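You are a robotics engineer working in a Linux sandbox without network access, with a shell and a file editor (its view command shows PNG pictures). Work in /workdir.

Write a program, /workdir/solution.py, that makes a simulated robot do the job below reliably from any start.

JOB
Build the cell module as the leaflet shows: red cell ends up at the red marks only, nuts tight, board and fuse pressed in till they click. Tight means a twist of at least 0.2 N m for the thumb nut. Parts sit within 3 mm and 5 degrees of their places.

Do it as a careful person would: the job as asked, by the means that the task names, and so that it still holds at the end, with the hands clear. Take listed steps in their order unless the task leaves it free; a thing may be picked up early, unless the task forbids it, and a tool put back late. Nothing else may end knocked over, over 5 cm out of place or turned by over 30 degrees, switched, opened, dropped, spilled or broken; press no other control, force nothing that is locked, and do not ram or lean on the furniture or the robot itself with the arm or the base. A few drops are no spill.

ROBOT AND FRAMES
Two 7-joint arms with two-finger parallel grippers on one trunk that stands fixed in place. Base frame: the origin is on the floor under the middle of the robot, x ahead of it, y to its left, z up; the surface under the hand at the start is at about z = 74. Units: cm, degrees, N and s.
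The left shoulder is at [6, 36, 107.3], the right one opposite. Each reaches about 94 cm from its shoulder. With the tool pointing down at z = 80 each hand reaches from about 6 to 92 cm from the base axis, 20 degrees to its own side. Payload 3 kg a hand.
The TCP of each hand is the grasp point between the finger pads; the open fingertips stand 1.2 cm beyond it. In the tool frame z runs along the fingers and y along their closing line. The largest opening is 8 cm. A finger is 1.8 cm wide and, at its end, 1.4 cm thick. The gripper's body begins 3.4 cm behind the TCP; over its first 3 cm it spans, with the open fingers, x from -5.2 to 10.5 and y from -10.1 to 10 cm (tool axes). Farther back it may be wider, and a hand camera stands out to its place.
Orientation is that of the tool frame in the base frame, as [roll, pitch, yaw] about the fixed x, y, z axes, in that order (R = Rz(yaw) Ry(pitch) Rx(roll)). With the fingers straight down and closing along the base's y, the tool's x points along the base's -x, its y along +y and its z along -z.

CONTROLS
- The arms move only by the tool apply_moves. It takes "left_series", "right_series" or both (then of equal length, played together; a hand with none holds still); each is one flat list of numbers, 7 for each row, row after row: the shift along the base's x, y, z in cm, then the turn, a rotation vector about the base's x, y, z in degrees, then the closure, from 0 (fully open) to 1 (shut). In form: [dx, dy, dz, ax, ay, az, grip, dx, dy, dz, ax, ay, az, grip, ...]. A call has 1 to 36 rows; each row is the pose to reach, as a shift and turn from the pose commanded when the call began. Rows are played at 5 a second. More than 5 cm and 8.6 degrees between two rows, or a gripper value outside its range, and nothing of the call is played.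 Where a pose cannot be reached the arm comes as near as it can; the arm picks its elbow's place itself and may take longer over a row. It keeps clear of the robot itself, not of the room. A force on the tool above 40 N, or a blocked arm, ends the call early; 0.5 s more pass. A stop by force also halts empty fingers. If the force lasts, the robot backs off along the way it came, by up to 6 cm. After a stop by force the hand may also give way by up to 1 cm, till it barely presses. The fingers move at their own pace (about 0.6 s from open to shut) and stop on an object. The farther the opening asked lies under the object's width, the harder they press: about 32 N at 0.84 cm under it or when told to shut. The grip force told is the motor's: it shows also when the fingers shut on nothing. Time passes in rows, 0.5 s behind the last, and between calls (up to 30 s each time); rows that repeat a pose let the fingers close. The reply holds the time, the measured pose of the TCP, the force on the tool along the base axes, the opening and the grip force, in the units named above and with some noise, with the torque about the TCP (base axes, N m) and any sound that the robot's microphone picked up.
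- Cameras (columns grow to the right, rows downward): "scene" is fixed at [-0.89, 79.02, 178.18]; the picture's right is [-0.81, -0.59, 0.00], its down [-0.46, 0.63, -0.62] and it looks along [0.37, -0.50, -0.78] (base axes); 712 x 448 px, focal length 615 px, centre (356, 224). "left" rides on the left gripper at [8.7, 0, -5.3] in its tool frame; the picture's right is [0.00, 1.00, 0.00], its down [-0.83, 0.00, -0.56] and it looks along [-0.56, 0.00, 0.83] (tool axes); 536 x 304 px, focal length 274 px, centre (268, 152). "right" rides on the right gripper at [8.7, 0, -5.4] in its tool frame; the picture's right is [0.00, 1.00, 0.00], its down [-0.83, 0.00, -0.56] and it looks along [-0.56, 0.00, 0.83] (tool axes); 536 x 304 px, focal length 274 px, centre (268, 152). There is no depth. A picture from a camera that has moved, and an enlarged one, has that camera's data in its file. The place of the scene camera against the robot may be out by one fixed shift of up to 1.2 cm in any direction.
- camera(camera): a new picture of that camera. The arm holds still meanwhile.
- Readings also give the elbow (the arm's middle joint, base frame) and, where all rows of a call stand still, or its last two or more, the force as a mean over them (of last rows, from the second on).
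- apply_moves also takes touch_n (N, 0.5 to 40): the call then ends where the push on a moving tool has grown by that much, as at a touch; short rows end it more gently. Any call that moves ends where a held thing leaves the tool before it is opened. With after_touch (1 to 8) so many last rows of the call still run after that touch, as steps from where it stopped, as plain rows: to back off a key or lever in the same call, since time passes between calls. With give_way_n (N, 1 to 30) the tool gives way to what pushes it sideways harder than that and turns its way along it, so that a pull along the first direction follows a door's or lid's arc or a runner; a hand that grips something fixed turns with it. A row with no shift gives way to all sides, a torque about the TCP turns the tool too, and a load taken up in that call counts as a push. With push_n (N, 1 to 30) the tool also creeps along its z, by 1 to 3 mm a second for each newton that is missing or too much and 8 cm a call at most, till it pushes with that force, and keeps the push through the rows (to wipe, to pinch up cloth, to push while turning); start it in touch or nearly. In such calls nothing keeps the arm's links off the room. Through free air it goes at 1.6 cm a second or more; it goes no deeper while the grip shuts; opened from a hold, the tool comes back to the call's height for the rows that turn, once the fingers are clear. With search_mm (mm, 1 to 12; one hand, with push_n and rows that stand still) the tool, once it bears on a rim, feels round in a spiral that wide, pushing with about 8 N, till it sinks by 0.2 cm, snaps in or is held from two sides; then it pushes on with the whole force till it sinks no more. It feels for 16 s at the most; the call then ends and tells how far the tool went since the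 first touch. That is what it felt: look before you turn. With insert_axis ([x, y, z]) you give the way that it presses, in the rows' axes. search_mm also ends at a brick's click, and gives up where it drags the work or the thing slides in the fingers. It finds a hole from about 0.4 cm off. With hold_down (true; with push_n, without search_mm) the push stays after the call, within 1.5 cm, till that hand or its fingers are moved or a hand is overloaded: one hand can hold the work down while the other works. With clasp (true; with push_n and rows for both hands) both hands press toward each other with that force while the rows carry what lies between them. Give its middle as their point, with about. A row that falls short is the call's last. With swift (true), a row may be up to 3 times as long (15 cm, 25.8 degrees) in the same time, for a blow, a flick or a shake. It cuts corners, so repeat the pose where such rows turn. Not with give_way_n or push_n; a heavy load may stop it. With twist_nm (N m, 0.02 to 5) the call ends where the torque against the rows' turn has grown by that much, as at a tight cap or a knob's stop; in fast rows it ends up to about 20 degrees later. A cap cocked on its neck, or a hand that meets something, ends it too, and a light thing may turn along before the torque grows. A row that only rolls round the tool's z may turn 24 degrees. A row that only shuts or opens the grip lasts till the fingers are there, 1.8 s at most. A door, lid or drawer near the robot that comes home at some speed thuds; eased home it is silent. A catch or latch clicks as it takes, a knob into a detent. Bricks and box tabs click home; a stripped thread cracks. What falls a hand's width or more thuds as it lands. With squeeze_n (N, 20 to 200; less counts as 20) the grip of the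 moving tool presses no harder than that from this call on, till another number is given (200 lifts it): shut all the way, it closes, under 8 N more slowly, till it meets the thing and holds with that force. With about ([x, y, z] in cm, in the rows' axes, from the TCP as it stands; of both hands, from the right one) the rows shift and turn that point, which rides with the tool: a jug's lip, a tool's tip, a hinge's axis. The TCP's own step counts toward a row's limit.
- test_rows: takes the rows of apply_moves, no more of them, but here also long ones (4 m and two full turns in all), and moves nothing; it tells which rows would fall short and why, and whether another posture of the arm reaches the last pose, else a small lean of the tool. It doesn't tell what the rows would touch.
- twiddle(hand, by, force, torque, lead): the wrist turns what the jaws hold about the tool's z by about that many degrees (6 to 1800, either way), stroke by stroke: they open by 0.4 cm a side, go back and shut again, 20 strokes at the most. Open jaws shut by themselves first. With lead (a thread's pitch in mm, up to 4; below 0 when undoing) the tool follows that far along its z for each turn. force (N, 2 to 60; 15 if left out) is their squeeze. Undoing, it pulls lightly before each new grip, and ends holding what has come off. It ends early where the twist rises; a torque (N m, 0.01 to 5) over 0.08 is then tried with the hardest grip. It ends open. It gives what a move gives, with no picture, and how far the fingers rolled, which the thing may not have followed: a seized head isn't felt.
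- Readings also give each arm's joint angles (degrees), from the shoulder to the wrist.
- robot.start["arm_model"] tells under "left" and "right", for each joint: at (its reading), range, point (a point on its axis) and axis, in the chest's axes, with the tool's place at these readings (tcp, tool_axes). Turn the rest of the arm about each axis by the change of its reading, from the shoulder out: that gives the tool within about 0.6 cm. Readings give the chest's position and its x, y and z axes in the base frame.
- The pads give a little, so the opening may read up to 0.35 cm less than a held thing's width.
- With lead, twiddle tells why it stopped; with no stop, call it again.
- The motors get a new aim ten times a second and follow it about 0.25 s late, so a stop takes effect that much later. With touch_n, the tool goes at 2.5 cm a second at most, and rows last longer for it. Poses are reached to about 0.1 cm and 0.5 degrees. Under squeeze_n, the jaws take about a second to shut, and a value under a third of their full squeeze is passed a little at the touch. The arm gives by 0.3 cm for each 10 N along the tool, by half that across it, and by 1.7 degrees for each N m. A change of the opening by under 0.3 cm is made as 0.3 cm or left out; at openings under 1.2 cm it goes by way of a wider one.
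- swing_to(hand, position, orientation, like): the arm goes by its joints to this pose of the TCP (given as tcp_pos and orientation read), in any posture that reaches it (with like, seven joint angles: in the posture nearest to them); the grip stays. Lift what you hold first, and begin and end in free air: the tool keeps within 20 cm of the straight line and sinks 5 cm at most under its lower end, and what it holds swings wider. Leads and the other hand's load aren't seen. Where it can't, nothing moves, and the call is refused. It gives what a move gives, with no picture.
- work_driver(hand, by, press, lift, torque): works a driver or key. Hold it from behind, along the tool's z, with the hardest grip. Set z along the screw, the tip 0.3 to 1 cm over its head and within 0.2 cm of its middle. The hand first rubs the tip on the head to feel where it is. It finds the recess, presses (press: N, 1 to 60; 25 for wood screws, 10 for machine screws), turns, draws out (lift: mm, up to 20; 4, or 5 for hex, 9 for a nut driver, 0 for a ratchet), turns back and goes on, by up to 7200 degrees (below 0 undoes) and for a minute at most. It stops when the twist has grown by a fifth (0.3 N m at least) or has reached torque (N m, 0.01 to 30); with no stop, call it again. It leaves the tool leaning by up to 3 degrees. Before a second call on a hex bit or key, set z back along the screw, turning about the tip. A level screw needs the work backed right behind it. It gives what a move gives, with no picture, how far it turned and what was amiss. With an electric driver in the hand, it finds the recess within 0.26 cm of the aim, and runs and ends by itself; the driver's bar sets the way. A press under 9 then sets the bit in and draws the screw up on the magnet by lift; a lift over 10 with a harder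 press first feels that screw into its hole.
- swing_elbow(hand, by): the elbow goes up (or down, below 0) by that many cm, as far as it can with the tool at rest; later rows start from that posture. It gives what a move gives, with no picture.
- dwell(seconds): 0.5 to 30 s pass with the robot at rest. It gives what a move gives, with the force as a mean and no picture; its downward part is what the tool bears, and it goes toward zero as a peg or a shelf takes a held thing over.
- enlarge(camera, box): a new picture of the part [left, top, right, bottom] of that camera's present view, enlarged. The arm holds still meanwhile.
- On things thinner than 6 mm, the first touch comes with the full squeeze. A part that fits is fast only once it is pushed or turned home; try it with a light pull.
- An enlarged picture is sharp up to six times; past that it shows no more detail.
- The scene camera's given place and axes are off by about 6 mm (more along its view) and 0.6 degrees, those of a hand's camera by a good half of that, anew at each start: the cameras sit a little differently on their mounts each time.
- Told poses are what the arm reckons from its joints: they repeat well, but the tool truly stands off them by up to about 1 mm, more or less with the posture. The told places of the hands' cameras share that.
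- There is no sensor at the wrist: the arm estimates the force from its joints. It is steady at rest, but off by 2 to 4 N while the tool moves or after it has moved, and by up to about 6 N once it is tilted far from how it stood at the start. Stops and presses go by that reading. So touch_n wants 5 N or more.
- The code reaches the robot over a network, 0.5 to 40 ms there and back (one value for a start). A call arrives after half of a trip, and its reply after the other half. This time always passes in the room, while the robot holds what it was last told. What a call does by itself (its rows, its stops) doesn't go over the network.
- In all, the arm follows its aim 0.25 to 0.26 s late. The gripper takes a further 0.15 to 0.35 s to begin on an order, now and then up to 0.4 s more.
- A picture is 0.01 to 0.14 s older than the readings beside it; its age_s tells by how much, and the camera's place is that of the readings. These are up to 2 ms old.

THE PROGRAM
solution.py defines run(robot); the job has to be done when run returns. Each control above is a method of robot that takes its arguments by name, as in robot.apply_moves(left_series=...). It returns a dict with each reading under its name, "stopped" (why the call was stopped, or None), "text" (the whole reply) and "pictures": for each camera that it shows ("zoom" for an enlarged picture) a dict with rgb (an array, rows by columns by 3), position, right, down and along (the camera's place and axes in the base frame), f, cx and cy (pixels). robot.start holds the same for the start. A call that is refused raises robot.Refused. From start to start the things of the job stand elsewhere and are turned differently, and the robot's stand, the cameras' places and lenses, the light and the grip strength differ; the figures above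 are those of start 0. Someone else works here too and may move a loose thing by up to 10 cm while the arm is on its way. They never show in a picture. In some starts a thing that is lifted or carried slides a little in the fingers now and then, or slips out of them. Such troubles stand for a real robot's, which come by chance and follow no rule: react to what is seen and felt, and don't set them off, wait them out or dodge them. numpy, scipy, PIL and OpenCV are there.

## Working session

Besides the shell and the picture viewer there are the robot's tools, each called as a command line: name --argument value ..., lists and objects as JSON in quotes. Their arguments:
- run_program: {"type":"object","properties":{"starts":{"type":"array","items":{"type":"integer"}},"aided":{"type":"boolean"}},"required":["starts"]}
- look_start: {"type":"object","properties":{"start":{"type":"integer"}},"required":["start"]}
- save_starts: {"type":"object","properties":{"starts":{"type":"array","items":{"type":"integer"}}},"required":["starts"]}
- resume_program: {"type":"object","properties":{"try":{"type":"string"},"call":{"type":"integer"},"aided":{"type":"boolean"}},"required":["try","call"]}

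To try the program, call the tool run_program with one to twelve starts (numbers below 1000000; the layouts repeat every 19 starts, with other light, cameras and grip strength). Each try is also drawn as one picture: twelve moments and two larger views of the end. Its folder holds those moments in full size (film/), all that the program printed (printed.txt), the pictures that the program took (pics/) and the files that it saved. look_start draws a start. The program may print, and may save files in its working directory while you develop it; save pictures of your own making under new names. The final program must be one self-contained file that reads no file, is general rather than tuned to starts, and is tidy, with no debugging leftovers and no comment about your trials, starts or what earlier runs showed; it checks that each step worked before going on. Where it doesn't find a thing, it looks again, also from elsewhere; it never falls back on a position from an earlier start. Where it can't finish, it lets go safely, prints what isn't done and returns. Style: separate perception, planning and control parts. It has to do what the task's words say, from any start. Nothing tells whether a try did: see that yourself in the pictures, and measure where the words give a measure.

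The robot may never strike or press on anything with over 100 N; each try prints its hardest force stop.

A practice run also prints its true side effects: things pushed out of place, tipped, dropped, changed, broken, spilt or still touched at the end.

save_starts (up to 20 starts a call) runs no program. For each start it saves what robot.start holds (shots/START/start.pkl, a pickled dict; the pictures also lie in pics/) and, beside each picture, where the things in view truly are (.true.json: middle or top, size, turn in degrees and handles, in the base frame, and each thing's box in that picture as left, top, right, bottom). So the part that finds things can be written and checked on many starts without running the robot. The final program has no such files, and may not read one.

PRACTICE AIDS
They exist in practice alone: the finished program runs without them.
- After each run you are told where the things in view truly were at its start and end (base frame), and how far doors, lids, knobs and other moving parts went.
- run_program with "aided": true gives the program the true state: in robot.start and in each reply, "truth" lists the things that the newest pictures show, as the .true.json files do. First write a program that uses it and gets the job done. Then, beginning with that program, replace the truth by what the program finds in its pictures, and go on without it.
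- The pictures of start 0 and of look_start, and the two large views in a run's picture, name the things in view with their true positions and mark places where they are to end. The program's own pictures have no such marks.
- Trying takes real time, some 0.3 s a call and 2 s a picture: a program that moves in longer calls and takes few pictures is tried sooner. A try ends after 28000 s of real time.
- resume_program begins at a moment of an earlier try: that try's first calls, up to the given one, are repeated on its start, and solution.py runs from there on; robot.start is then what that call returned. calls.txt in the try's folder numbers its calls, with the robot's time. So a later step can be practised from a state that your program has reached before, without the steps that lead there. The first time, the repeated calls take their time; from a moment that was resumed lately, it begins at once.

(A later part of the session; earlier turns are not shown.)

run_program --starts '[1,2,3,5,9,13]' --aided true

```text
start 1: the program ran to its end; ended at 756 s after 574 calls; force stops 0; side effects: none; picture: runs/031_start1/film.png
truly, at the start (base frame, cm): battery base middle [54.0, 0.0, 79.4], turned 91.0 degrees; battery cell middle [57.5, 29.0, 77.9], turned 90.0 degrees; battery cell middle [47.5, 25.0, 77.9], turned 137.0 degrees; battery cell middle [62.5, 25.0, 77.9], turned -176.0 degrees; battery cell middle [52.5, 29.0, 77.9], turned -129.0 degrees; battery cell middle [59.1, 43.3, 77.5], turned -158.0 degrees; battery cell middle [57.5, 21.0, 77.9], turned -35.0 degrees; battery cell middle [52.5, 21.0, 77.9], turned 12.0 degrees; battery cell middle [53.5, 43.3, 77.5], turned -65.0 degrees; battery cell middle [47.5, 21.0,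 77.9], turned 106.0 degrees; battery cell middle [75.6, 25.3, 77.5], turned 111.0 degrees; battery cell middle [52.5, 25.0, 77.9], turned -160.0 degrees; battery cell middle [39.1, 20.3, 77.5], turned 106.0 degrees; battery cell middle [57.5, 33.0, 77.9], turned -66.0 degrees; long contact strip middle [42.2, -10.5, 74.7], turned -109.0 degrees; short contact strip middle [48.1, -30.3, 74.7], turned 67.0 degrees
truly, at the end (base frame, cm): battery base middle [54.0, 0.0, 79.4], turned 91.0 degrees; battery cell middle [56.0, -2.5, 78.2], turned 60.0 degrees; battery cell middle [52.2, -5.1, 78.2], turned 108.0 degrees; battery cell middle [56.1, -7.4, 78.2], turned 155.0 degrees; battery cell middle [52.1, -0.1, 78.2], turned -158.0 degrees; battery cell middle [52.1, -7.5, 78.2], turned 158.0 degrees; battery cell middle [55.9, 4.9, 78.2], turned -49.0 degrees; battery cell middle [55.9, 2.5, 78.2], turned -2.0 degrees; battery cell middle [55.8, 7.4, 78.2], turned -108.0 degrees; battery cell middle [55.9, 0.0, 78.2], turned 101.0 degrees; battery cell middle [75.6, 25.3, 77.5], turned 111.0 degrees; battery cell middle [56.0, -5.0, 78.2], turned 171.0 degrees; battery cell middle [52.1, -2.6, 78.2], turned 92.0 degrees; battery cell middle [57.5, 33.0, 77.9], turned -66.0 degrees; long contact strip middle [42.2, -10.5, 74.7], turned -109.0 degrees; short contact strip middle [48.1, -30.3, 74.7], turned 67.0 degrees
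hort row call 433 real 415
  [63]  look cell 1 strange 7.3 share 0.89 [-0.05 -0.03 -0.02] [75.69 25.29 77.51] 0
Looking again for a thing that was moved.
== recover 0.0 call 440
   shares [0.93 0.9  0.85 0.96 0.83 0.82 0.92 0.68 0.58]
   loose [('clamp bar', 57.7, -29.4, 73.9, 0), ('long strip', 42.3, -10.5, 74.0, 0), ('short strip', 48.1, -30.3, 74.0, 0), ('cell', 75.8, 25.3, 77.5, 0), ('cell', 57.6, 33.1, 77.9, 180), ('board', 72.3, -27.2, 74.0, 0), ('fuse', 68.9, -40.4, 74.4, 89), ('nut', 39.4, 11.5, 73.8, 0), ('nut', 39.3, 3.9, 73.8, 0)]
== 11  cell 5 of the short row call 465 real 455
  [64]  look cell 1 strange 12.7 share 0.94 [-0.13 -0.01 -0.01] [75.69 25.32 77.49] 0
Looking again for a thing that was moved.
== recover -4.0 call 472
   shares [0.85 0.93 0.86 0.95 0.79 0.83 0.93 0.8  0.7 ]
   loose [('clamp bar', 57.7, -29.4, 74.0, 0), ('long strip', 42.3, -10.5, 74.0, 0), ('short strip', 48.1, -30.3, 74.1, 0), ('cell', 75.9, 25.4, 77.5, 0), ('cell', 57.6, 33.1, 77.9, 180), ('board', 72.3, -27.2, 74.1, 0), ('fuse', 68.8, -40.4, 74.5, 90), ('nut', 39.4, 4.0, 73.8, 0), ('nut', 39.4, 11.6, 73.8, 0)]
== 11  cell 5 of the short row call 497 real 494
  [65]  look cell 1 strange 27.4 share 0.95 [-0.14 -0.04 -0.01] [75.73 25.31 77.47] 0
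Looking again for a thing that was moved.
== recover 2.0 call 504
   shares [0.93 0.86 0.75 0.94 0.81 0.81 0.93 0.59 0.65]
   loose [('clamp bar', 57.7, -29.4, 73.9, 0), ('long strip', 42.3, -10.5, 74.0, 0), ('short strip', 48.1, -30.3, 74.1, 0), ('cell', 75.8, 25.4, 77.5, 1), ('cell', 57.6, 33.1, 77.9, 180), ('board', 72.3, -27.2, 74.0, 0), ('fuse', 68.9, -40.4, 74.4, 90), ('nut', 39.5, 11.5, 73.9, 0), ('nut', 39.3, 4.0, 73.8, 0)]
== 11  cell 5 of the short row call 529 real 539
  [66]  look cell 1 strange 2.4 share 0.86 [-0.13 -0.07  0.01] [75.67 25.28 77.47] 1
Looking again for a thing that was moved.
== recover 0.0 call 536
   shares [0.94 0.96 0.86 0.93 0.8  0.85 0.93 0.64 0.66]
   loose [('clamp bar', 57.7, -29.4, 73.9, 0), ('long strip', 42.3, -10.5, 74.0, 0), ('short strip', 48.1, -30.3, 74.0, 0), ('cell', 75.8, 25.3, 77.4, 1), ('cell', 57.6, 33.1, 77.9, 180), ('board', 72.4, -27.2, 74.0, 0), ('fuse', 68.9, -40.5, 74.3, 90), ('nut', 39.5, 11.5, 73.9, 0), ('nut', 39.3, 4.0, 73.7, 0)]
== 11  cell 5 of the short row call 561 real 568
  [67]  look cell 1 strange 4.2 share 0.88 [-0.1  -0.07  0.01] [75.73 25.27 77.45] 1
Looking again for a thing that was moved.
END call 574 real 577 recoveries 7 ['cell 5 of the short row']

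start 2: the program ran to its end; ended at 898 s after 669 calls; force stops 1, the hardest at 40 N; side effects: none; picture: runs/031_start2/film.png
truly, at the start (base frame, cm): battery base middle [51.4, -8.0, 79.4], turned -101.0 degrees; battery cell middle [41.4, 29.4, 77.5], turned -93.0 degrees; battery cell middle [42.5, 15.0, 77.9], turned 137.0 degrees; battery cell middle [64.1, 13.7, 75.0], turned -93.0 degrees; battery cell middle [47.5, 19.0, 77.9], turned -129.0 degrees; battery cell middle [36.0, 18.7, 77.5], turned -23.0 degrees; battery cell middle [52.5, 11.0, 77.9], turned -35.0 degrees; battery cell middle [47.5, 11.0, 77.9], turned 12.0 degrees; battery cell middle [69.0, 15.5, 77.5], turned 140.0 degrees; battery cell middle [42.5, 11.0, 77.9], turned 106.0 degrees; battery cell middle [63.9, 19.1, 77.5], turned -60.0 degrees; battery cell middle [47.5, 15.0, 77.9], turned -160.0 degrees; battery cell middle [42.5, 19.0, 77.9], turned -113.0 degrees; battery cell middle [52.5, 23.0, 77.9], turned -66.0 degrees; long contact strip middle [38.8, -32.7, 74.7], turned 76.0 degrees; short contact strip middle [45.7, -37.0, 74.7], turned 91.0 degrees
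truly, at the end (base frame, cm): battery base middle [51.3, -8.0, 79.4], turned -101.0 degrees; battery cell middle [52.7, -10.9, 78.2], turned -134.0 degrees; battery cell middle [49.4, -7.7, 78.2], turned 126.0 degrees; battery cell middle [54.7, -1.1, 78.2], turned -62.0 degrees; battery cell middle [52.2, -13.3, 78.2], turned -155.0 degrees; battery cell middle [50.8, -0.4, 78.2], turned -34.0 degrees; battery cell middle [50.4, -2.9, 78.2], turned -45.0 degrees; battery cell middle [49.0, -10.1, 78.2], turned 1.0 degrees; battery cell middle [48.5, -12.6, 78.2], turned 95.0 degrees; battery cell middle [49.8, -5.2, 78.2], turned -86.0 degrees; battery cell middle [48.0, -15.0, 78.2], turned -138.0 degrees; long contact strip middle [49.4, -7.7, 81.8], turned -101.0 degrees; short contact strip middle [53.4, -7.2, 81.8], turned 79.0 degrees; clamp bar middle [51.2, -8.0, 83.6], turned -101.0 degrees; thumb nut middle [39.1, 1.5, 74.7], turned 100.0 degrees; thumb nut middle [53.2, 2.0, 84.4], turned 127.0 degrees
ast pose)
   call 649 test: right hand would fall short: row 2, 3, 4, 5, 6 (row 2: joint 2, 7 at its end (1 is at the shoulder); short by 2.1 cm and 10.0 degrees; another posture of the arm reaches the last pose)
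   call 650 test: right hand would fall short: row 2, 3, 4, 5, 6 (row 2: joint 2, 7 at its end (1 is at the shoulder); short by 3.4 cm and 15.0 degrees; another posture of the arm reaches the last pose)
Looking again for a way for the right arm.
== recover 2.0 call 650
   call 654 test: right hand would fall short: row 2, 3, 4, 5, 6 (row 2: joint 7 at its end (1 is at the shoulder); short by 2.2 cm and 10.0 degrees; another posture of the arm reaches the last pose)
   call 655 test: right hand would fall short: row 2, 3, 4, 5, 6 (row 2: joint 2, 7 at its end (1 is at the shoulder); short by 2.1 cm and 10.0 degrees; another posture of the arm reaches the last pose)
   call 656 test: right hand would fall short: row 2, 3, 4, 5, 6 (row 2: joint 2, 7 at its end (1 is at the shoulder); short by 3.4 cm and 15.0 degrees; another posture of the arm reaches the last pose)
Looking again for a way for the right arm.
== recover 0.0 call 656
   call 660 test: right hand would fall short: row 2, 3, 4, 5, 6 (row 2: joint 7 at its end (1 is at the shoulder); short by 2.2 cm and 10.0 degrees; another posture of the arm reaches the last pose)
   call 661 test: right hand would fall short: row 2, 3, 4, 5, 6 (row 2: joint 2, 7 at its end (1 is at the shoulder); short by 2.1 cm and 10.0 degrees; another posture of the arm reaches the last pose)
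   call 662 test: right hand would fall short: row 2, 3, 4, 5, 6 (row 2: joint 2, 7 at its end (1 is at the shoulder); short by 3.4 cm and 15.0 degrees; another posture of the arm reaches the last pose)
Looking again for a way for the right arm.
   call 667 test: right hand would fall short: row 2, 3, 4, 5, 6 (row 2: joint 7 at its end (1 is at the shoulder); short by 2.2 cm and 10.0 degrees; another posture of the arm reaches the last pose)
   call 668 test: right hand would fall short: row 2, 3, 4, 5, 6 (row 2: joint 2, 7 at its end (1 is at the shoulder); short by 2.1 cm and 10.0 degrees; another posture of the arm reaches the last pose)
   call 669 test: right hand would fall short: row 2, 3, 4, 5, 6 (row 2: joint 2, 7 at its end (1 is at the shoulder); short by 3.4 cm and 15.0 degrees; another posture of the arm reaches the last pose)
Could not find a way for the right arm.
END call 669 real 601 recoveries 8 ['first nut']

start 3: the program ran to its end; ended at 843 s after 508 calls; force stops 0; side effects: none; picture: runs/031_start3/film.png
truly, at the start (base frame, cm): battery base middle [50.6, -13.8, 79.4], turned 83.0 degrees; battery cell middle [47.5, 14.0, 77.9], turned 90.0 degrees; battery cell middle [37.5, 10.0, 77.9], turned 137.0 degrees; battery cell middle [59.9, 12.2, 75.0], turned 92.0 degrees; battery cell middle [42.5, 14.0, 77.9], turned -129.0 degrees; battery cell middle [31.2, 19.1, 77.5], turned -4.0 degrees; battery cell middle [47.5, 6.0, 77.9], turned -35.0 degrees; battery cell middle [42.5, 6.0, 77.9], turned 12.0 degrees; battery cell middle [42.5, 27.0, 77.5], turned -7.0 degrees; battery cell middle [37.5, 6.0, 77.9], turned 106.0 degrees; battery cell middle [51.1, 1.1, 77.5], turned -9.0 degrees; battery cell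 middle [42.5, 10.0, 77.9], turned -160.0 degrees; battery cell middle [37.5, 14.0, 77.9], turned -113.0 degrees; battery cell middle [47.5, 18.0, 77.9], turned -66.0 degrees; long contact strip middle [34.6, -24.9, 74.7], turned -122.0 degrees; short contact strip middle [33.6, -44.4, 74.7], turned -105.0 degrees
truly, at the end (base frame, cm): battery base middle [50.6, -13.9, 79.4], turned 83.0 degrees; battery cell middle [52.2, -16.6, 78.2], turned 69.0 degrees; battery cell middle [37.5, 10.0, 77.9], turned 137.0 degrees; battery cell middle [59.9, 12.2, 75.0], turned 92.0 degrees; battery cell middle [48.0, -18.6, 78.2], turned -152.0 degrees; battery cell middle [31.2, 19.1, 77.5], turned -4.0 degrees; battery cell middle [52.4, -14.2, 78.2], turned -42.0 degrees; battery cell middle [51.6, -21.5, 78.2], turned 5.0 degrees; battery cell middle [47.7, -21.0, 78.2], turned -43.0 degrees; battery cell middle [51.9, -19.1, 78.2], turned 98.0 degrees; battery cell middle [53.4, -6.8, 78.2], turned -17.0 degrees; battery cell middle [53.1, -9.2, 78.2], turned -168.0 degrees; battery cell middle [52.8, -11.6, 78.2], turned -119.0 degrees; battery cell middle [47.5, 18.0, 77.9], turned -66.0 degrees; long contact strip middle [34.6, -24.9, 74.7], turned -122.0 degrees; short contact strip middle [33.6, -44.4, 74.7], turned -105.0 degrees
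y to take the cell.
== recover 2.0 call 452
   shares [0.86 0.55 0.57 0.67 0.93 0.75 0.46 0.41 0.87 0.56 0.61]
   astray long strip [(False, array([ 34.3, -24.8,  73.4]), 5, 4086, np.float64(0.57)), (False, array([ 34. , -24.7,  73.4]), 16, 4169, np.float64(0.63)), (True, array([ 34.3, -24.9,  73.5]), 1, 4822, np.float64(0.55))]
   astray cell [(False, array([37.1, 10.1, 78. ]), 176, 382, np.float64(0.63)), (True, array([37.1, 10.2, 77.9]), 180, 425, np.float64(0.46))]
   astray board [(False, array([ 58.4, -39.7,  73.4]), 16, 1797, np.float64(0.69)), (False, array([23.7, -6.8, 79.8]), 45, 1250, np.float64(0.16)), (True, array([78.6,  9.3, 74. ]), 0, 409, np.float64(0.41))]
   loose [('clamp bar', 43.6, -47.6, 73.9, 0), ('short strip', 33.5, -44.4, 74.0, 0), ('cell', 59.2, 12.4, 74.7, 91), ('cell', 30.5, 19.4, 77.6, 0), ('cell', 46.9, 18.2, 77.9, 180), ('fuse', 51.3, -39.0, 74.3, 90), ('nut', 36.9, -12.4, 74.0, 0), ('nut', 36.9, -7.4, 73.8, 0), ('long strip', 34.3, -24.9, 73.5, 1), ('cell', 37.1, 10.2, 77.9, 180), ('board', 58.4, -39.7, 73.4, 16)]
== 9  cell 3 of the short row call 477 real 762
Looking again for a way to take the cell.
== recover 0.0 call 477
   shares [0.86 0.51 0.58 0.68 0.93 0.69 0.52 0.41 0.86 0.57 0.53]
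   astray long strip [(False, array([ 35.2, -23. ,  73. ]), 7, 2664, np.float64(0.38)), (False, array([ 34.4, -24.9,  73.4]), 5, 4022, np.float64(0.53)), (True, array([ 34.4, -24.9,  73.4]), 1, 4723, np.float64(0.51))]
   astray cell [(False, array([37.1, 10.1, 78.1]), 176, 361, np.float64(0.63)), (True, array([37.1, 10.2, 77.9]), 180, 383, np.float64(0.52))]
   astray board [(False, array([ 58.4, -39.7,  73.4]), 15, 1678, np.float64(0.68)), (False, array([ 58.2, -39.6,  73.7]), 8, 1608, np.float64(0.68)), (True, array([78.6,  9.7, 74. ]), 0, 393, np.float64(0.41))]
   astray nut [(False, array([ 37.8, -12.5,  75.2]), 128, 407, np.float64(0.56)), (True, array([ 36.9, -12.4,  74. ]), 0, 403, np.float64(0.53))]
   loose [('clamp bar', 43.6, -47.6, 73.9, 0), ('short strip', 33.5, -44.4, 74.0, 0), ('cell', 59.2, 12.4, 74.6, 88), ('cell', 30.5, 19.3, 77.7, 0), ('cell', 47.0, 18.2, 77.9, 180), ('fuse', 51.3, -39.0, 74.3, 89), ('nut', 36.9, -7.4, 73.8, 0), ('long strip', 34.4, -24.9, 73.4, 1), ('cell', 37.1, 10.2, 77.9, 180), ('board', 58.4, -39.7, 73.4, 15), ('nut', 37.8, -12.5, 75.2, 128)]
== 9  cell 3 of the short row call 502 real 823
Looking again for a way to take the cell.
END call 508 real 847 recoveries 8 ['cell 3 of the short row']

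start 5: the program ran to its end; ended at 1512 s after 1052 calls; force stops 0; side effects: none; picture: runs/031_start5/film.png
truly, at the start (base frame, cm): battery base middle [64.6, 0.7, 79.4], turned -94.0 degrees; battery cell middle [61.7, 28.4, 77.9], turned 94.0 degrees; battery cell middle [52.1, 23.7, 77.9], turned 141.0 degrees; battery cell middle [67.0, 24.8, 77.9], turned -172.0 degrees; battery cell middle [56.8, 28.0, 77.9], turned -125.0 degrees; battery cell middle [51.8, 38.4, 77.5], turned 172.0 degrees; battery cell middle [62.4, 20.4, 77.9], turned -31.0 degrees; battery cell middle [57.4, 20.1, 77.9], turned 16.0 degrees; battery cell middle [60.0, 41.5, 77.5], turned -128.0 degrees; battery cell middle [52.4, 19.7, 77.9], turned 110.0 degrees; battery cell middle [67.3, 20.8, 77.9], turned 157.0 degrees; battery cell middle [57.1, 24.0, 77.9], turned -156.0 degrees; battery cell middle [47.4, 38.9, 77.5], turned -84.0 degrees; battery cell middle [61.4, 32.4, 77.9], turned -62.0 degrees; long contact strip middle [46.0, -27.3, 74.7], turned 89.0 degrees; short contact strip middle [52.5, -31.5, 74.7], turned -99.0 degrees
truly, at the end (base frame, cm): battery base middle [64.5, 0.6, 79.4], turned -94.0 degrees; battery cell middle [63.1, 8.2, 78.2], turned 75.0 degrees; battery cell middle [62.5, 0.7, 78.2], turned 122.0 degrees; battery cell middle [62.7, 3.2, 78.2], turned 168.0 degrees; battery cell middle [62.9, 5.6, 78.2], turned -145.0 degrees; battery cell middle [66.2, -2.0, 78.2], turned 137.0 degrees; battery cell middle [62.2, -4.3, 78.2], turned -51.0 degrees; battery cell middle [61.9, -6.6, 78.2], turned 52.0 degrees; battery cell middle [62.3, -1.8, 78.2], turned 138.0 degrees; battery cell middle [66.4, 0.4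, 78.2], turned -56.0 degrees; battery cell middle [66.6, 3.0, 78.2], turned -119.0 degrees; long contact strip middle [62.5, 0.7, 81.8], turned -94.0 degrees; short contact strip middle [66.5, 1.7, 81.8], turned -95.0 degrees; clamp bar middle [64.5, 0.6, 83.6], turned -94.0 degrees; thumb nut middle [63.7, -9.6, 84.4], turned 42.0 degrees; thumb nut middle [65.3, 10.8, 84.4], turned -60.0 degrees
es the last pose)
   call 1032 test: right hand would fall short: row 2, 3, 4, 5, 6 (row 2: joint 7 at its end (1 is at the shoulder); short by 4.8 cm and 24.0 degrees; another posture of the arm reaches the last pose)
   call 1033 test: right hand would fall short: row 2, 3, 4, 5, 6 (row 2: joint 7 at its end (1 is at the shoulder); short by 4.3 cm and 17.0 degrees; another posture of the arm reaches the last pose)
Looking again for a way for the right arm.
== recover 2.0 call 1033
   call 1037 test: right hand would fall short: row 2, 3, 4, 5, 6 (row 2: joint 7 at its end (1 is at the shoulder); short by 4.8 cm and 24.0 degrees; another posture of the arm reaches the last pose)
   call 1038 test: right hand would fall short: row 2, 3, 4, 5, 6 (row 2: joint 7 at its end (1 is at the shoulder); short by 4.8 cm and 24.0 degrees; another posture of the arm reaches the last pose)
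   call 1039 test: right hand would fall short: row 2, 3, 4, 5, 6 (row 2: joint 7 at its end (1 is at the shoulder); short by 4.3 cm and 17.0 degrees; another posture of the arm reaches the last pose)
Looking again for a way for the right arm.
== recover 0.0 call 1039
   call 1043 test: right hand would fall short: row 2, 3, 4, 5, 6 (row 2: joint 7 at its end (1 is at the shoulder); short by 4.8 cm and 24.0 degrees; another posture of the arm reaches the last pose)
   call 1044 test: right hand would fall short: row 2, 3, 4, 5, 6 (row 2: joint 7 at its end (1 is at the shoulder); short by 4.8 cm and 24.0 degrees; another posture of the arm reaches the last pose)
   call 1045 test: right hand would fall short: row 2, 3, 4, 5, 6 (row 2: joint 7 at its end (1 is at the shoulder); short by 4.3 cm and 17.0 degrees; another posture of the arm reaches the last pose)
Looking again for a way for the right arm.
   call 1050 test: right hand would fall short: row 2, 3, 4, 5, 6 (row 2: joint 7 at its end (1 is at the shoulder); short by 4.8 cm and 24.0 degrees; another posture of the arm reaches the last pose)
   call 1051 test: right hand would fall short: row 2, 3, 4, 5, 6 (row 2: joint 7 at its end (1 is at the shoulder); short by 4.8 cm and 24.0 degrees; another posture of the arm reaches the last pose)
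   call 1052 test: right hand would fall short: row 2, 3, 4, 5, 6 (row 2: joint 7 at its end (1 is at the shoulder); short by 4.3 cm and 17.0 degrees; another posture of the arm reaches the last pose)
Could not find a way for the right arm.
END call 1052 real 948 recoveries 14 ['second nut']

start 9: the program ran to its end; ended at 599 s after 426 calls; force stops 0; side effects: none; picture: runs/031_start9/film.png
truly, at the start (base frame, cm): battery base middle [60.4, -12.4, 79.4], turned -82.0 degrees; battery cell middle [53.6, 27.3, 77.5], turned 33.0 degrees; battery cell middle [49.0, 10.9, 77.9], turned 142.0 degrees; battery cell middle [63.9, 12.3, 77.9], turned -171.0 degrees; battery cell middle [53.6, 15.3, 77.9], turned -124.0 degrees; battery cell middle [46.1, 31.9, 77.5], turned 157.0 degrees; battery cell middle [59.3, 7.8, 77.9], turned -30.0 degrees; battery cell middle [54.3, 7.3, 77.9], turned 17.0 degrees; battery cell middle [59.6, 31.1, 77.5], turned 133.0 degrees; battery cell middle [49.4, 6.9, 77.9], turned 111.0 degrees; battery cell middle [64.3, 8.3, 77.9], turned 158.0 degrees; battery cell middle [54.0, 11.3, 77.9], turned -155.0 degrees; battery cell middle [48.6, 14.8, 77.9], turned -108.0 degrees; battery cell middle [58.2, 19.8, 77.9], turned -61.0 degrees; long contact strip middle [42.2, -22.9, 74.7], turned 98.0 degrees; short contact strip middle [46.5, -41.0, 74.7], turned 131.0 degrees
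truly, at the end (base frame, cm): battery base middle [60.4, -12.4, 79.4], turned -82.0 degrees; battery cell middle [53.6, 27.3, 77.5], turned 33.0 degrees; battery cell middle [49.0, 10.9, 77.9], turned 142.0 degrees; battery cell middle [58.8, -15.0, 78.2], turned 167.0 degrees; battery cell middle [53.6, 15.3, 77.9], turned -124.0 degrees; battery cell middle [46.1, 31.9, 77.5], turned 157.0 degrees; battery cell middle [59.3, 7.8, 77.9], turned -30.0 degrees; battery cell middle [39.6, -7.9, 77.5], turned 32.0 degrees; battery cell middle [59.6, 31.1, 77.5], turned 133.0 degrees; battery cell middle [58.4, -12.7, 78.2], turned 105.0 degrees; battery cell middle [59.4, -20.1, 78.2], turned 122.0 degrees; battery cell middle [59.1, -17.6, 78.2], turned -177.0 degrees; battery cell middle [48.6, 14.8, 77.9], turned -108.0 degrees; battery cell middle [58.2, 19.8, 77.9], turned -61.0 degrees; long contact strip middle [42.2, -22.9, 74.7], turned 98.0 degrees; short contact strip middle [46.5, -41.0, 74.7], turned 131.0 degrees
d', 64.8, -31.2, 74.0, 0), ('fuse', 78.3, -49.2, 74.5, 84), ('nut', 46.5, 1.2, 74.0, 0), ('nut', 45.7, -5.0, 74.0, 0)]
== 4  cell 3 of the long row call 314 real 398
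Looking again for a thing that was moved.
== recover -4.0 call 320
   shares [0.83 0.81 0.84 0.99 0.97 0.97 0.77 0.8  0.92 0.75 0.78 0.82 0.83 0.8  0.7 ]
   loose [('clamp bar', 57.8, -38.9, 74.1, 0), ('long strip', 42.3, -22.9, 74.1, 0), ('short strip', 46.6, -40.8, 74.3, 1), ('cell', 59.6, 31.0, 77.5, 0), ('cell', 53.6, 27.2, 77.5, 0), ('cell', 46.1, 31.8, 77.5, 0), ('cell', 58.2, 19.7, 77.9, 180), ('cell', 59.3, 7.8, 77.9, 180), ('cell', 48.6, 14.8, 77.9, 0), ('cell', 53.6, 15.3, 77.9, 180), ('cell', 49.0, 10.8, 77.9, 180), ('board', 64.8, -31.2, 74.0, 0), ('fuse', 78.2, -49.2, 74.7, 83), ('nut', 45.6, -5.0, 74.0, 0), ('nut', 46.5, 1.1, 74.0, 0)]
== 4  cell 3 of the long row call 345 real 446
Looking again for a thing that was moved.
== recover 2.0 call 351
   shares [0.93 0.82 0.78 0.98 0.98 0.97 0.76 0.92 0.79 0.75 0.79 0.86 0.98 0.78 0.74]
   loose [('clamp bar', 57.9, -38.9, 74.1, 0), ('long strip', 42.3, -23.0, 74.0, 0), ('short strip', 46.7, -40.8, 74.3, 1), ('cell', 46.1, 31.9, 77.5, 0), ('cell', 59.6, 31.1, 77.5, 0), ('cell', 53.6, 27.3, 77.5, 0), ('cell', 58.2, 19.8, 77.9, 180), ('cell', 48.6, 14.9, 77.9, 0), ('cell', 59.3, 7.8, 77.9, 180), ('cell', 48.9, 10.9, 77.8, 180), ('cell', 53.6, 15.3, 77.9, 180), ('board', 64.8, -31.2, 74.0, 0), ('fuse', 78.3, -49.2, 74.5, 83), ('nut', 46.6, 1.2, 74.0, 0), ('nut', 45.7, -5.0, 73.9, 0)]
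== 4  cell 3 of the long row call 376 real 489
Looking again for a thing that was moved.
== recover 0.0 call 382
   shares [0.93 0.84 0.84 0.99 0.99 0.94 0.73 0.88 0.75 0.73 0.76 0.85 0.88 0.8  0.77]
   loose [('clamp bar', 57.9, -38.9, 74.2, 0), ('long strip', 42.3, -22.9, 74.1, 0), ('short strip', 46.6, -40.8, 74.3, 1), ('cell', 46.1, 31.8, 77.5, 0), ('cell', 59.6, 31.0, 77.5, 0), ('cell', 53.7, 27.2, 77.5, 0), ('cell', 58.2, 19.7, 77.9, 180), ('cell', 48.6, 14.9, 78.0, 0), ('cell', 59.4, 7.8, 77.9, 180), ('cell', 49.0, 10.9, 77.9, 180), ('cell', 53.6, 15.3, 77.9, 180), ('board', 64.8, -31.2, 74.0, 0), ('fuse', 78.3, -49.2, 74.5, 83), ('nut', 46.5, 1.2, 74.0, 0), ('nut', 45.7, -5.0, 74.0, 0)]
== 4  cell 3 of the long row call 407 real 537
Looking again for a thing that was moved.
   call 418 apply_moves STOP stopped in row 5 (left hand): touch | sound None
Could not find a thing that was moved.
END call 426 real 557 recoveries 7 ['cell 3 of the long row']

start 13: the program ran to its end; ended at 834 s after 618 calls; force stops 0; side effects: none; picture: runs/031_start13/film.png
truly, at the start (base frame, cm): battery base middle [53.3, -3.6, 79.4], turned 2.0 degrees; battery cell middle [49.2, 42.8, 77.5], turned -23.0 degrees; battery cell middle [46.1, 21.9, 77.9], turned 137.0 degrees; battery cell middle [61.1, 21.9, 77.9], turned -176.0 degrees; battery cell middle [51.1, 25.9, 77.9], turned -129.0 degrees; battery cell middle [40.7, 39.8, 77.5], turned 31.0 degrees; battery cell middle [56.1, 17.9, 77.9], turned -35.0 degrees; battery cell middle [51.1, 17.9, 77.9], turned 12.0 degrees; battery cell middle [60.9, 42.0, 77.5], turned -121.0 degrees; battery cell middle [46.1, 17.9, 77.9], turned 106.0 degrees; battery cell middle [67.2, 28.7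, 77.5], turned -24.0 degrees; battery cell middle [51.1, 21.9, 77.9], turned -160.0 degrees; battery cell middle [46.1, 25.9, 77.9], turned -113.0 degrees; battery cell middle [56.1, 29.9, 77.9], turned -66.0 degrees; long contact strip middle [40.9, -29.5, 74.7], turned 79.0 degrees; short contact strip middle [48.2, -24.2, 74.7], turned -89.0 degrees
truly, at the end (base frame, cm): battery base middle [53.3, -3.6, 79.4], turned 2.0 degrees; battery cell middle [46.0, -6.0, 78.2], turned -95.0 degrees; battery cell middle [53.2, -1.7, 78.2], turned 95.0 degrees; battery cell middle [60.9, -5.2, 78.2], turned 171.0 degrees; battery cell middle [48.4, -5.8, 78.2], turned -171.0 degrees; battery cell middle [40.7, 39.8, 77.5], turned 31.0 degrees; battery cell middle [58.4, -5.3, 78.2], turned -48.0 degrees; battery cell middle [54.9, 47.4, 77.5], turned -16.0 degrees; battery cell middle [46.1, 17.9, 77.9], turned 106.0 degrees; battery cell middle [55.9, -5.5, 78.2], turned -37.0 degrees; battery cell middle [53.4, -5.6, 78.2], turned 158.0 degrees; battery cell middle [50.9, -5.7, 78.2], turned -156.0 degrees; long contact strip middle [40.9, -29.5, 74.7], turned 79.0 degrees; short contact strip middle [48.2, -24.2, 74.7], turned -89.0 degrees; clamp bar middle [56.0, -29.4, 75.0], turned -88.0 degrees; thumb nut middle [53.8, 8.9, 74.7], turned -92.0 degrees

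   shares [0.96 0.8  0.66 0.99 0.77 0.82 0.89 0.81 0.83]
   loose [('clamp bar', 55.9, -29.3, 74.0, 1), ('long strip', 40.9, -29.5, 74.1, 0), ('short strip', 48.2, -24.1, 74.0, 0), ('cell', 40.8, 39.8, 77.5, 0), ('cell', 46.1, 17.9, 77.9, 180), ('board', 62.5, -18.3, 74.0, 0), ('fuse', 73.1, -33.5, 74.4, 94), ('nut', 53.8, 8.9, 74.0, 0), ('nut', 49.6, 8.0, 74.0, 0)]
== 10  cell 3 of the short row call 475 real 484
Looking again for a thing that was moved.
== recover 0.0 call 481
   shares [0.94 0.83 0.68 0.99 0.78 0.81 0.89 0.81 0.71]
   loose [('clamp bar', 56.0, -29.3, 74.0, 1), ('long strip', 40.9, -29.5, 74.1, 0), ('short strip', 48.3, -24.1, 74.0, 0), ('cell', 40.8, 39.8, 77.5, 0), ('cell', 46.0, 17.9, 77.9, 180), ('board', 62.6, -18.3, 74.0, 0), ('fuse', 73.2, -33.5, 74.4, 95), ('nut', 49.6, 8.0, 74.0, 0), ('nut', 53.8, 8.9, 74.0, 0)]
== 10  cell 3 of the short row call 506 real 532
Looking again for a thing that was moved.
== recover -4.0 call 512
   shares [0.92 0.9  0.68 0.97 0.74 0.82 0.87 0.74 0.76]
   loose [('clamp bar', 56.0, -29.3, 74.0, 1), ('long strip', 40.9, -29.5, 74.1, 0), ('short strip', 48.2, -24.1, 74.1, 0), ('cell', 40.8, 39.8, 77.5, 0), ('cell', 46.0, 17.9, 77.9, 180), ('board', 62.6, -18.3, 74.0, 0), ('fuse', 73.1, -33.5, 74.5, 93), ('nut', 49.6, 8.0, 73.9, 0), ('nut', 53.8, 8.9, 73.9, 0)]
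== 10  cell 3 of the short row call 537 real 569
Looking again for a thing that was moved.
== recover 2.0 call 543
   shares [0.94 0.79 0.64 0.99 0.71 0.83 0.88 0.79 0.81]
   loose [('clamp bar', 55.9, -29.3, 74.0, 1), ('long strip', 40.9, -29.5, 74.1, 1), ('short strip', 48.2, -24.1, 74.0, 0), ('cell', 40.7, 39.8, 77.5, 0), ('cell', 46.1, 17.9, 77.9, 180), ('board', 62.5, -18.3, 74.0, 0), ('fuse', 73.1, -33.5, 74.5, 94), ('nut', 53.8, 8.9, 74.0, 0), ('nut', 49.6, 8.0, 73.9, 0)]
== 10  cell 3 of the short row call 568 real 605
Looking again for a thing that was moved.
== recover 0.0 call 574
   shares [0.94 0.86 0.71 0.98 0.82 0.83 0.87 0.8  0.75]
   loose [('clamp bar', 56.0, -29.3, 74.0, 1), ('long strip', 40.9, -29.5, 74.0, 0), ('short strip', 48.3, -24.1, 74.0, 0), ('cell', 40.8, 39.8, 77.5, 0), ('cell', 46.0, 17.9, 77.9, 180), ('board', 62.6, -18.3, 74.0, 0), ('fuse', 73.2, -33.5, 74.3, 96), ('nut', 49.5, 8.0, 74.0, 0), ('nut', 53.8, 8.9, 73.9, 0)]
== 10  cell 3 of the short row call 599 real 641
Looking again for a thing that was moved.
Could not find a thing that was moved.
END call 618 real 659 recoveries 8 ['cell 3 of the short row']
```

```bash
cd /workdir; cat > dev/log.sh <<'EOF'
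#!/bin/bash
# log.sh RUNDIR [from-pattern [lines]]: the log without the long lists
f=$(ls runs/$1*/log.txt runs/$1*/printed.txt 2>/dev/null | head -1)
grep -v "^   loose\|^   shares" $f | sed 's/ hand would fall short//; s/(1 is at the shoulder)//; s/; another posture of the arm reaches the last pose/ AP/; s/ | sound None//; s/apply_moves //' | if [ -n "$2" ]; then grep -m1 -A${3:-30} -- "$2"; else cat; fi | cut -c1-${W:-170}
EOF
chmod +x dev/log.sh; for s in 1 2 3 5 9 13; do echo "#### $s"; dev/log.sh 031_start$s/ | grep "calibrated" ; dev/log.sh 031_start$s/ | grep -m4 -B3 "^Looking" ; done
```

```text
#### 1
#### 2
#### 3
#### 5
#### 9
#### 13
```

```bash
cd /workdir; ls runs | tail -8; sed -i 's#runs/$1\*/log.txt runs/$1\*/printed.txt#runs/$1/log.txt runs/$1/printed.txt#' dev/log.sh; for s in 1 2 3 5 9 13; do echo "#### $s"; dev/log.sh 031_start$s | grep "calibrated" ; dev/log.sh 031_start$s | grep -m3 -B3 "^Looking" ; done
```

```text
029_start9
030_start9
031_start1
031_start13
031_start2
031_start3
031_start5
031_start9
#### 1
  [1]  [2]calibrated right bias [ 0.06  0.08 -0.02] 3 0.94 [0.93 0.9  0.93] [ 0.11 -0.08  0.49 -0.32 -0.24  0.08] [54.   -0.06 73.94] [90.94  0.02]
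  [3]  [4]calibrated left bias [-0.16 -0.02  0.07] 3 0.92 [0.94 0.93 0.92] [ 0.04 -0.48  0.16 -0.41  0.17  0.04] [54.05 -0.06 73.96] [91.09  0.04]
  [59]  inspect 1 0.82 [-0.12  0.05  0.1   0.14  0.63  0.08]
== 11  cell 5 of the short row call 339 real 316
  [60]  look cell 1 strange 3.0 share 0.84 [-0.15 -0.05 -0.  ] [75.65 25.29 77.49] 0
Looking again for a thing that was moved.
== recover 0.0 call 344
== 11  cell 5 of the short row call 369 real 347
  [61]  look cell 1 strange 2.3 share 0.75 [-0.06 -0.08 -0.  ] [75.67 25.28 77.51] 0
Looking again for a thing that was moved.
== recover -4.0 call 376
== 11  cell 5 of the short row call 401 real 384
  [62]  look cell 1 strange 4.8 share 0.86 [-0.15 -0.05 -0.01] [75.7  25.3  77.51] 0
Looking again for a thing that was moved.
#### 2
  [1]  [2]calibrated right bias [ 0.01 -0.11 -0.06] 3 0.95 [0.94 0.94 0.83] [-0.09 -0.08 -0.38 -0.12  0.06 -0.23] [51.35 -8.07 74.02] [-101.09    0.02]
  [3]  [4]calibrated left bias [0.17 0.07 0.05] 3 0.93 [0.95 0.95 0.95] [-0.23 -0.33 -0.08  0.1   0.09 -0.17] [51.32 -8.11 74.04] [-101.18    0.02]
  [54]  inspect 1 0.76 [ 0.05  0.02  0.03  0.06 -0.77 -0.07]
== 10  cell 3 of the short row call 315 real 295
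   call 319 STOP stopped in row 5 (left hand): the force on the tool passed its limit at 40 N (the readings are from after the stop); the commanded pose is now the measur
Looking again for the way of the left arm (stopped in row 5 (left hand): the force on the tool passed its limit at 40 N (the readings are from after the stop); the comman
--
   call 619 test: right: row 2, 3, 4, 5, 6 (row 2: joint 7 at its end ; short by 0.8 cm and 14.0 degrees AP)
   call 620 test: right: row 2, 3, 4, 5, 6 (row 2: joint 7 at its end ; short by 2.2 cm and 18.0 degrees AP)
  inspect 0 0.00 [0. 0. 0. 0. 0. 0.]
Looking again for the nut, which is not in its seat.
--
   call 624 test: right: row 2, 3, 4, 5, 6 (row 2: joint 7 at its end ; short by 2.2 cm and 10.0 degrees AP)
   call 625 test: right: row 2, 3, 4, 5, 6 (row 2: joint 2, 7 at its end ; short by 2.1 cm and 10.0 degrees AP)
   call 626 test: right: row 2, 3, 4, 5, 6 (row 2: joint 2, 7 at its end ; short by 3.4 cm and 15.0 degrees AP)
Looking again for a way for the right arm.
#### 3
  [1]  [2]calibrated right bias [ 0.   -0.1  -0.05] 3 0.95 [0.9  0.96 0.83] [-0.15  0.04 -0.08 -0.25 -0.34  0.17] [ 50.6  -13.88  73.99] [83.15  0.13]
  [3]  [4]calibrated left bias [ 0.36  0.04 -0.2 ] 3 0.95 [0.89 0.93 0.87] [-0.22  0.13 -0.88  0.66  0.4   0.26] [ 50.41 -13.69  73.93] [83.34  0.02]
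  [47]  hold 0.78 [ 0.11  0.07 -0.06] [-0.45  1.51 -0.  ]
  [48]  place base 1 0.96 [-0.13  0.02  0.    0.    0.    0.11]
  seat False 0.10 [1.2, 0.3, 4.7] [ 0.15 -0.02]
Looking again for the way of the left arm (None).
--
   astray nut [(False, array([37.6, -7.4, 75.2]), 131, 402, np.float64(0.64)), (False, array([ 57.7, -35.6,  74.5]), 88, 246, np.float64(0.62)), (True, array([36.9, -7.4,
  [49]  inspect 2 0.70 [-0.08 -0.05 -0.03  0.16 -0.28 -0.9 ]
== 9  cell 3 of the short row call 327 real 386
Looking again for a way to take the cell.
--
   astray nut [(False, array([37.7, -7.3, 75.1]), 131, 419, np.float64(0.64)), (False, array([ 37.6, -12.4,  75.1]), 133, 404, np.float64(0.65)), (True, array([36.9, -7.4
   astray nut [(False, array([ 37.6, -12.4,  75.1]), 133, 404, np.float64(0.65)), (False, array([ 57.5, -35.5,  74.6]), 113, 246, np.float64(0.64)), (True, array([ 37.1, 
== 9  cell 3 of the short row call 352 real 453
Looking again for a way to take the cell.
#### 5
  [1]  [2]calibrated right bias [ 0.07 -0.04 -0.05] 3 0.91 [0.94 0.94 0.94] [ 0.09 -0.28  0.54 -0.44 -0.13  0.06] [64.59  0.59 74.03] [-94.41   0.07]
  [3]  [4]calibrated left bias [0.03 0.19 0.02] 3 0.91 [0.94 0.94 0.94] [ 0.02 -0.26  0.52  0.24 -0.14  0.05] [64.56  0.67 74.04] [-94.26   0.02]
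  [5]  look cell 1 strange 0.0 share 0.88 [-0.03  0.05 -0.01] [57.33 20.07 77.92] 0
  gripped left 2.02 [0.  0.  3.4] (None, 2.1, -75, 0.0, 0.0, 0.0, 0.0, 0.0) [-0.01 -0.04  0.03]
   call 69 STOP stopped in row 14 (left hand): the held thing left the tool; the commanded pose is now the measured one | sound thud
Looking again for the cell, which slipped out of the fingers.
--
  [21]  look cell 1 strange 0.0 share 0.87 [-0.04 -0.07 -0.02] [57.05 23.98 77.88] 180
  gripped left 2.02 [ 0.   0.  -3.4] (None, 2.1, -75, 0.0, 0.0, 0.0, 0.0, 0.0) [-0.02  0.06  0.01]
   call 191 STOP stopped in row 10 (left hand): the held thing left the tool; the commanded pose is now the measured one | sound thud
Looking again for the cell, which slipped out of the fingers.
--
  [42]  look cell 1 strange 0.2 share 0.85 [ 0.04 -0.04  0.01] [61.44 32.4  77.92] 180
  gripped left 2.02 [ 0.   0.  -3.4] (None, 2.1, -60, 0.0, 0.0, 0.0, 0.0, 0.0) [ 0.   -0.05 -0.01]
   call 334 STOP stopped in row 9 (left hand): the held thing left the tool; the commanded pose is now the measured one
Looking again for the cell, which slipped out of the fingers.
#### 9
  [1]  [2]calibrated right bias [ 0.09  0.07 -0.05] 3 0.88 [0.95 0.95 0.95] [ 0.08 -0.22  0.   -0.   -0.21 -0.25] [ 60.36 -12.33  74.07] [-82.17   0.07]
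  [3]  [4]calibrated left bias [-0.18  0.08  0.06] 3 0.94 [0.9  0.95 0.94] [ 0.22  0.23 -0.39  0.01 -0.12  0.27] [ 60.41 -12.36  73.98] [-82.29   0.01]
  seat True 1.44 [-1.0, -1.6, -0.8] [-0.02 -0.03]
   push 10.0 False [ 57.98 -10.43  82.83] [1.5, -1.4, 6.4] 
  felt 1.26 [1.5, -1.9, 0.7] [-0.15 -0.23]
Looking again for the seat of the cell 3 of the long row.
--
  seat True 1.37 [-1.4, -0.4, -0.4] [ 0.02 -0.08]
   push 10.0 False [ 58.07 -10.25  82.81] [1.5, -2.2, 6.7] 
  felt 1.27 [1.4, -0.8, 0.4] [-0.2 -0. ]
Looking again for the seat of the cell 3 of the long row.
== recover -4.0 call 227
== 4  cell 3 of the long row call 252 real 311
Looking again for a thing that was moved.
#### 13
  [1]  [2]calibrated right bias [ 0.14 -0.04 -0.01] 3 0.95 [0.94 0.94 0.94] [-0.11 -0.35 -0.3  -0.15  0.03  0.08] [53.26 -3.59 73.97] [2.52 0.06]
  [3]  [4]calibrated left bias [-0.04  0.18  0.04] 3 0.92 [0.92 0.94 0.92] [ 0.03 -0.44 -0.19  0.03  0.22 -0.01] [53.34 -3.7  74.03] [2.47 0.03]
  [40]  look cell 1 strange 0.0 share 0.87 [-0.01 -0.04  0.02] [56.11 29.87 77.92] 180
  gripped left 2.02 [ 0.   0.  -3.4] (None, 2.1, 30, 0.0, 0.0, 0.0, 0.0, 0.0) [-0.01 -0.04 -0.01]
   call 245 STOP stopped in row 3 (left hand): the held thing left the tool; the commanded pose is now the measured one
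Looking again for the cell, which slipped out of the fingers.
--
  seat True 1.38 [1.0, 0.7, -1.2] [ 0.05 -0.05]
   push 10.0 False [50.83 -1.68 82.84] [0.0, -0.5, 6.1] 
  felt 1.20 [1.4, 0.0, -1.3] [0.05 0.21]
Looking again for the seat of the cell 3 of the short row.
--
  seat True 1.41 [0.2, 0.3, -0.6] [ 0.02 -0.01]
   push 10.0 False [50.86 -1.69 82.75] [0.5, 0.6, 6.6] 
  felt 1.31 [0.2, 0.3, -0.1] [-0.04  0.21]
Looking again for the seat of the cell 3 of the short row.
```

```bash
cd /workdir; dev/log.sh 031_start9 "== 3 " 34; echo; dev/log.sh 031_start13 "== 10 " 26; dev/log.sh 031_start13 | grep -B6 -A1 "push 10" | tail -9; grep "call 1[89][0-9]\|call 2[0-2][0-9]" -h runs/031_start9/calls.txt | head -3; sed -n 180,190p runs/031_start9/calls.txt | cut -c1-250
```

```text
== 3  cell 4 of the long row call 132 real 165
  [20]  look cell 1 strange 0.0 share 0.87 [ 0.01  0.08 -0.  ] [49.33  6.91 77.89] 180
  gripped left 2.03 [ 0.   0.  -3.4] (None, 2.1, -75, 0.0, 0.0, 0.0, 0.0, 0.0) [ 0.   -0.05 -0.01]
  [21]  place base 1 0.98 [-0.01 -0.02 -0.   -0.    0.   -0.08]
  [22]  hold 0.93 [0.05 0.   0.01] [0.   1.   0.01]
  [23]  place base 1 0.95 [-0.    0.03 -0.02 -0.    0.    0.07]
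  seat False -0.00 [-1.4, 0.7, 2.7] [-0.   -0.08]
  [24]  inspect 1 0.88 [ 0.1   0.03  0.06 -0.3  -1.01  0.17]
== 4  cell 3 of the long row call 158 real 186
  [25]  look cell 1 strange 0.0 share 0.73 [ 0.04  0.11 -0.02] [54.32  7.39 77.9 ] 0
  gripped left 2.03 [0.  0.  3.4] (None, 2.1, -75, 0.0, 0.0, 0.0, 0.0, 0.0) [ 0.02 -0.03  0.02]
  [26]  place base 1 0.98 [-0.01 -0.04 -0.   -0.    0.   -0.04]
  [27]  hold 0.90 [-0.17  0.01  0.05] [-0.03 -2.54  0.01]
  [28]  place base 1 0.95 [ 0.02  0.01 -0.   -0.   -0.    0.07]
   call 180 STOP stopped in row 7 (left hand): touch
  seat True 1.44 [-1.0, -1.6, -0.8] [-0.02 -0.03]
   push 10.0 False [ 57.98 -10.43  82.83] [1.5, -1.4, 6.4] 
  felt 1.26 [1.5, -1.9, 0.7] [-0.15 -0.23]
Looking again for the seat of the cell 3 of the long row.
== recover 0.0 call 183
== 4  cell 3 of the long row call 208 real 247
  [29]  place base 1 0.97 [ 0.02  0.05 -0.   -0.    0.   -0.3 ]
  [30]  hold 0.93 [ 0.03 -0.03 -0.06] [0.24 1.27 0.01]
  [31]  place base 1 0.95 [ 0.01  0.01 -0.04 -0.    0.    0.03]
   call 222 STOP stopped in row 7 (left hand): touch
  seat True 1.37 [-1.4, -0.4, -0.4] [ 0.02 -0.08]
   push 10.0 False [ 58.07 -10.25  82.81] [1.5, -2.2, 6.7] 
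  felt 1.27 [1.4, -0.8, 0.4] [-0.2 -0. ]
Looking again for the seat of the cell 3 of the long row.
== recover -4.0 call 227
== 4  cell 3 of the long row call 252 real 311
Looking again for a thing that was moved.
== recover 2.0 call 258
== 4  cell 3 of the long row call 283 real 359
Looking again for a thing that was moved.

== 10  cell 3 of the short row call 350 real 304
  [56]  look cell 1 strange 0.0 share 0.81 [ 0.02 -0.04  0.  ] [51.12 17.85 77.92] 0
  gripped left 2.04 [0.  0.  3.4] (None, 2.1, 15, 0.0, 0.0, 0.0, 0.0, 0.0) [-0.05  0.07  0.03]
  [57]  place base 1 0.99 [-0.03  0.02  0.    0.   -0.   -0.05]
  [58]  hold 0.90 [-0.16 -0.01  0.03] [ 0.07 -2.3  -0.01]
  [59]  place base 1 0.93 [-0.   -0.02  0.   -0.   -0.   -0.01]
   call 373 STOP stopped in row 6 (left hand): touch
  seat True 1.38 [1.0, 0.7, -1.2] [ 0.05 -0.05]
   push 10.0 False [50.83 -1.68 82.84] [0.0, -0.5, 6.1] 
  felt 1.20 [1.4, 0.0, -1.3] [0.05 0.21]
Looking again for the seat of the cell 3 of the short row.
== recover 0.0 call 376
== 10  cell 3 of the short row call 401 real 368
  [60]  place base 1 0.97 [-0.02 -0.05  0.    0.   -0.   -0.08]
  [61]  hold 0.81 [ 0.12  0.03 -0.19] [-0.12  2.08  0.  ]
  [62]  place base 1 0.91 [ 0.   -0.02  0.   -0.   -0.   -0.05]
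   call 415 STOP stopped in row 6 (left hand): touch
  seat True 1.41 [0.2, 0.3, -0.6] [ 0.02 -0.01]
   push 10.0 False [50.86 -1.69 82.75] [0.5, 0.6, 6.6] 
  felt 1.31 [0.2, 0.3, -0.1] [-0.04  0.21]
Looking again for the seat of the cell 3 of the short row.
== recover -4.0 call 419
== 10  cell 3 of the short row call 444 real 439
Looking again for a thing that was moved.
== recover 2.0 call 450
== 10  cell 3 of the short row call 475 real 484
Looking again for a thing that was moved.
--
== 10  cell 3 of the short row call 401 real 368
  [60]  place base 1 0.97 [-0.02 -0.05  0.    0.   -0.   -0.08]
  [61]  hold 0.81 [ 0.12  0.03 -0.19] [-0.12  2.08  0.  ]
  [62]  place base 1 0.91 [ 0.   -0.02  0.   -0.   -0.   -0.05]
   call 415 STOP stopped in row 6 (left hand): touch
  seat True 1.41 [0.2, 0.3, -0.6] [ 0.02 -0.01]
   push 10.0 False [50.86 -1.69 82.75] [0.5, 0.6, 6.6] 
  felt 1.31 [0.2, 0.3, -0.1] [-0.04  0.21]
180 231.0 s apply_moves
181 248.1 s apply_moves
182 249.1 s apply_moves
183 250.0 s apply_moves
184 251.7 s apply_moves
185 252.4 s apply_moves
186 255.0 s dwell
187 255.0 s test_rows
188 256.1 s apply_moves
189 256.1 s test_rows
190 260.4 s apply_moves
```

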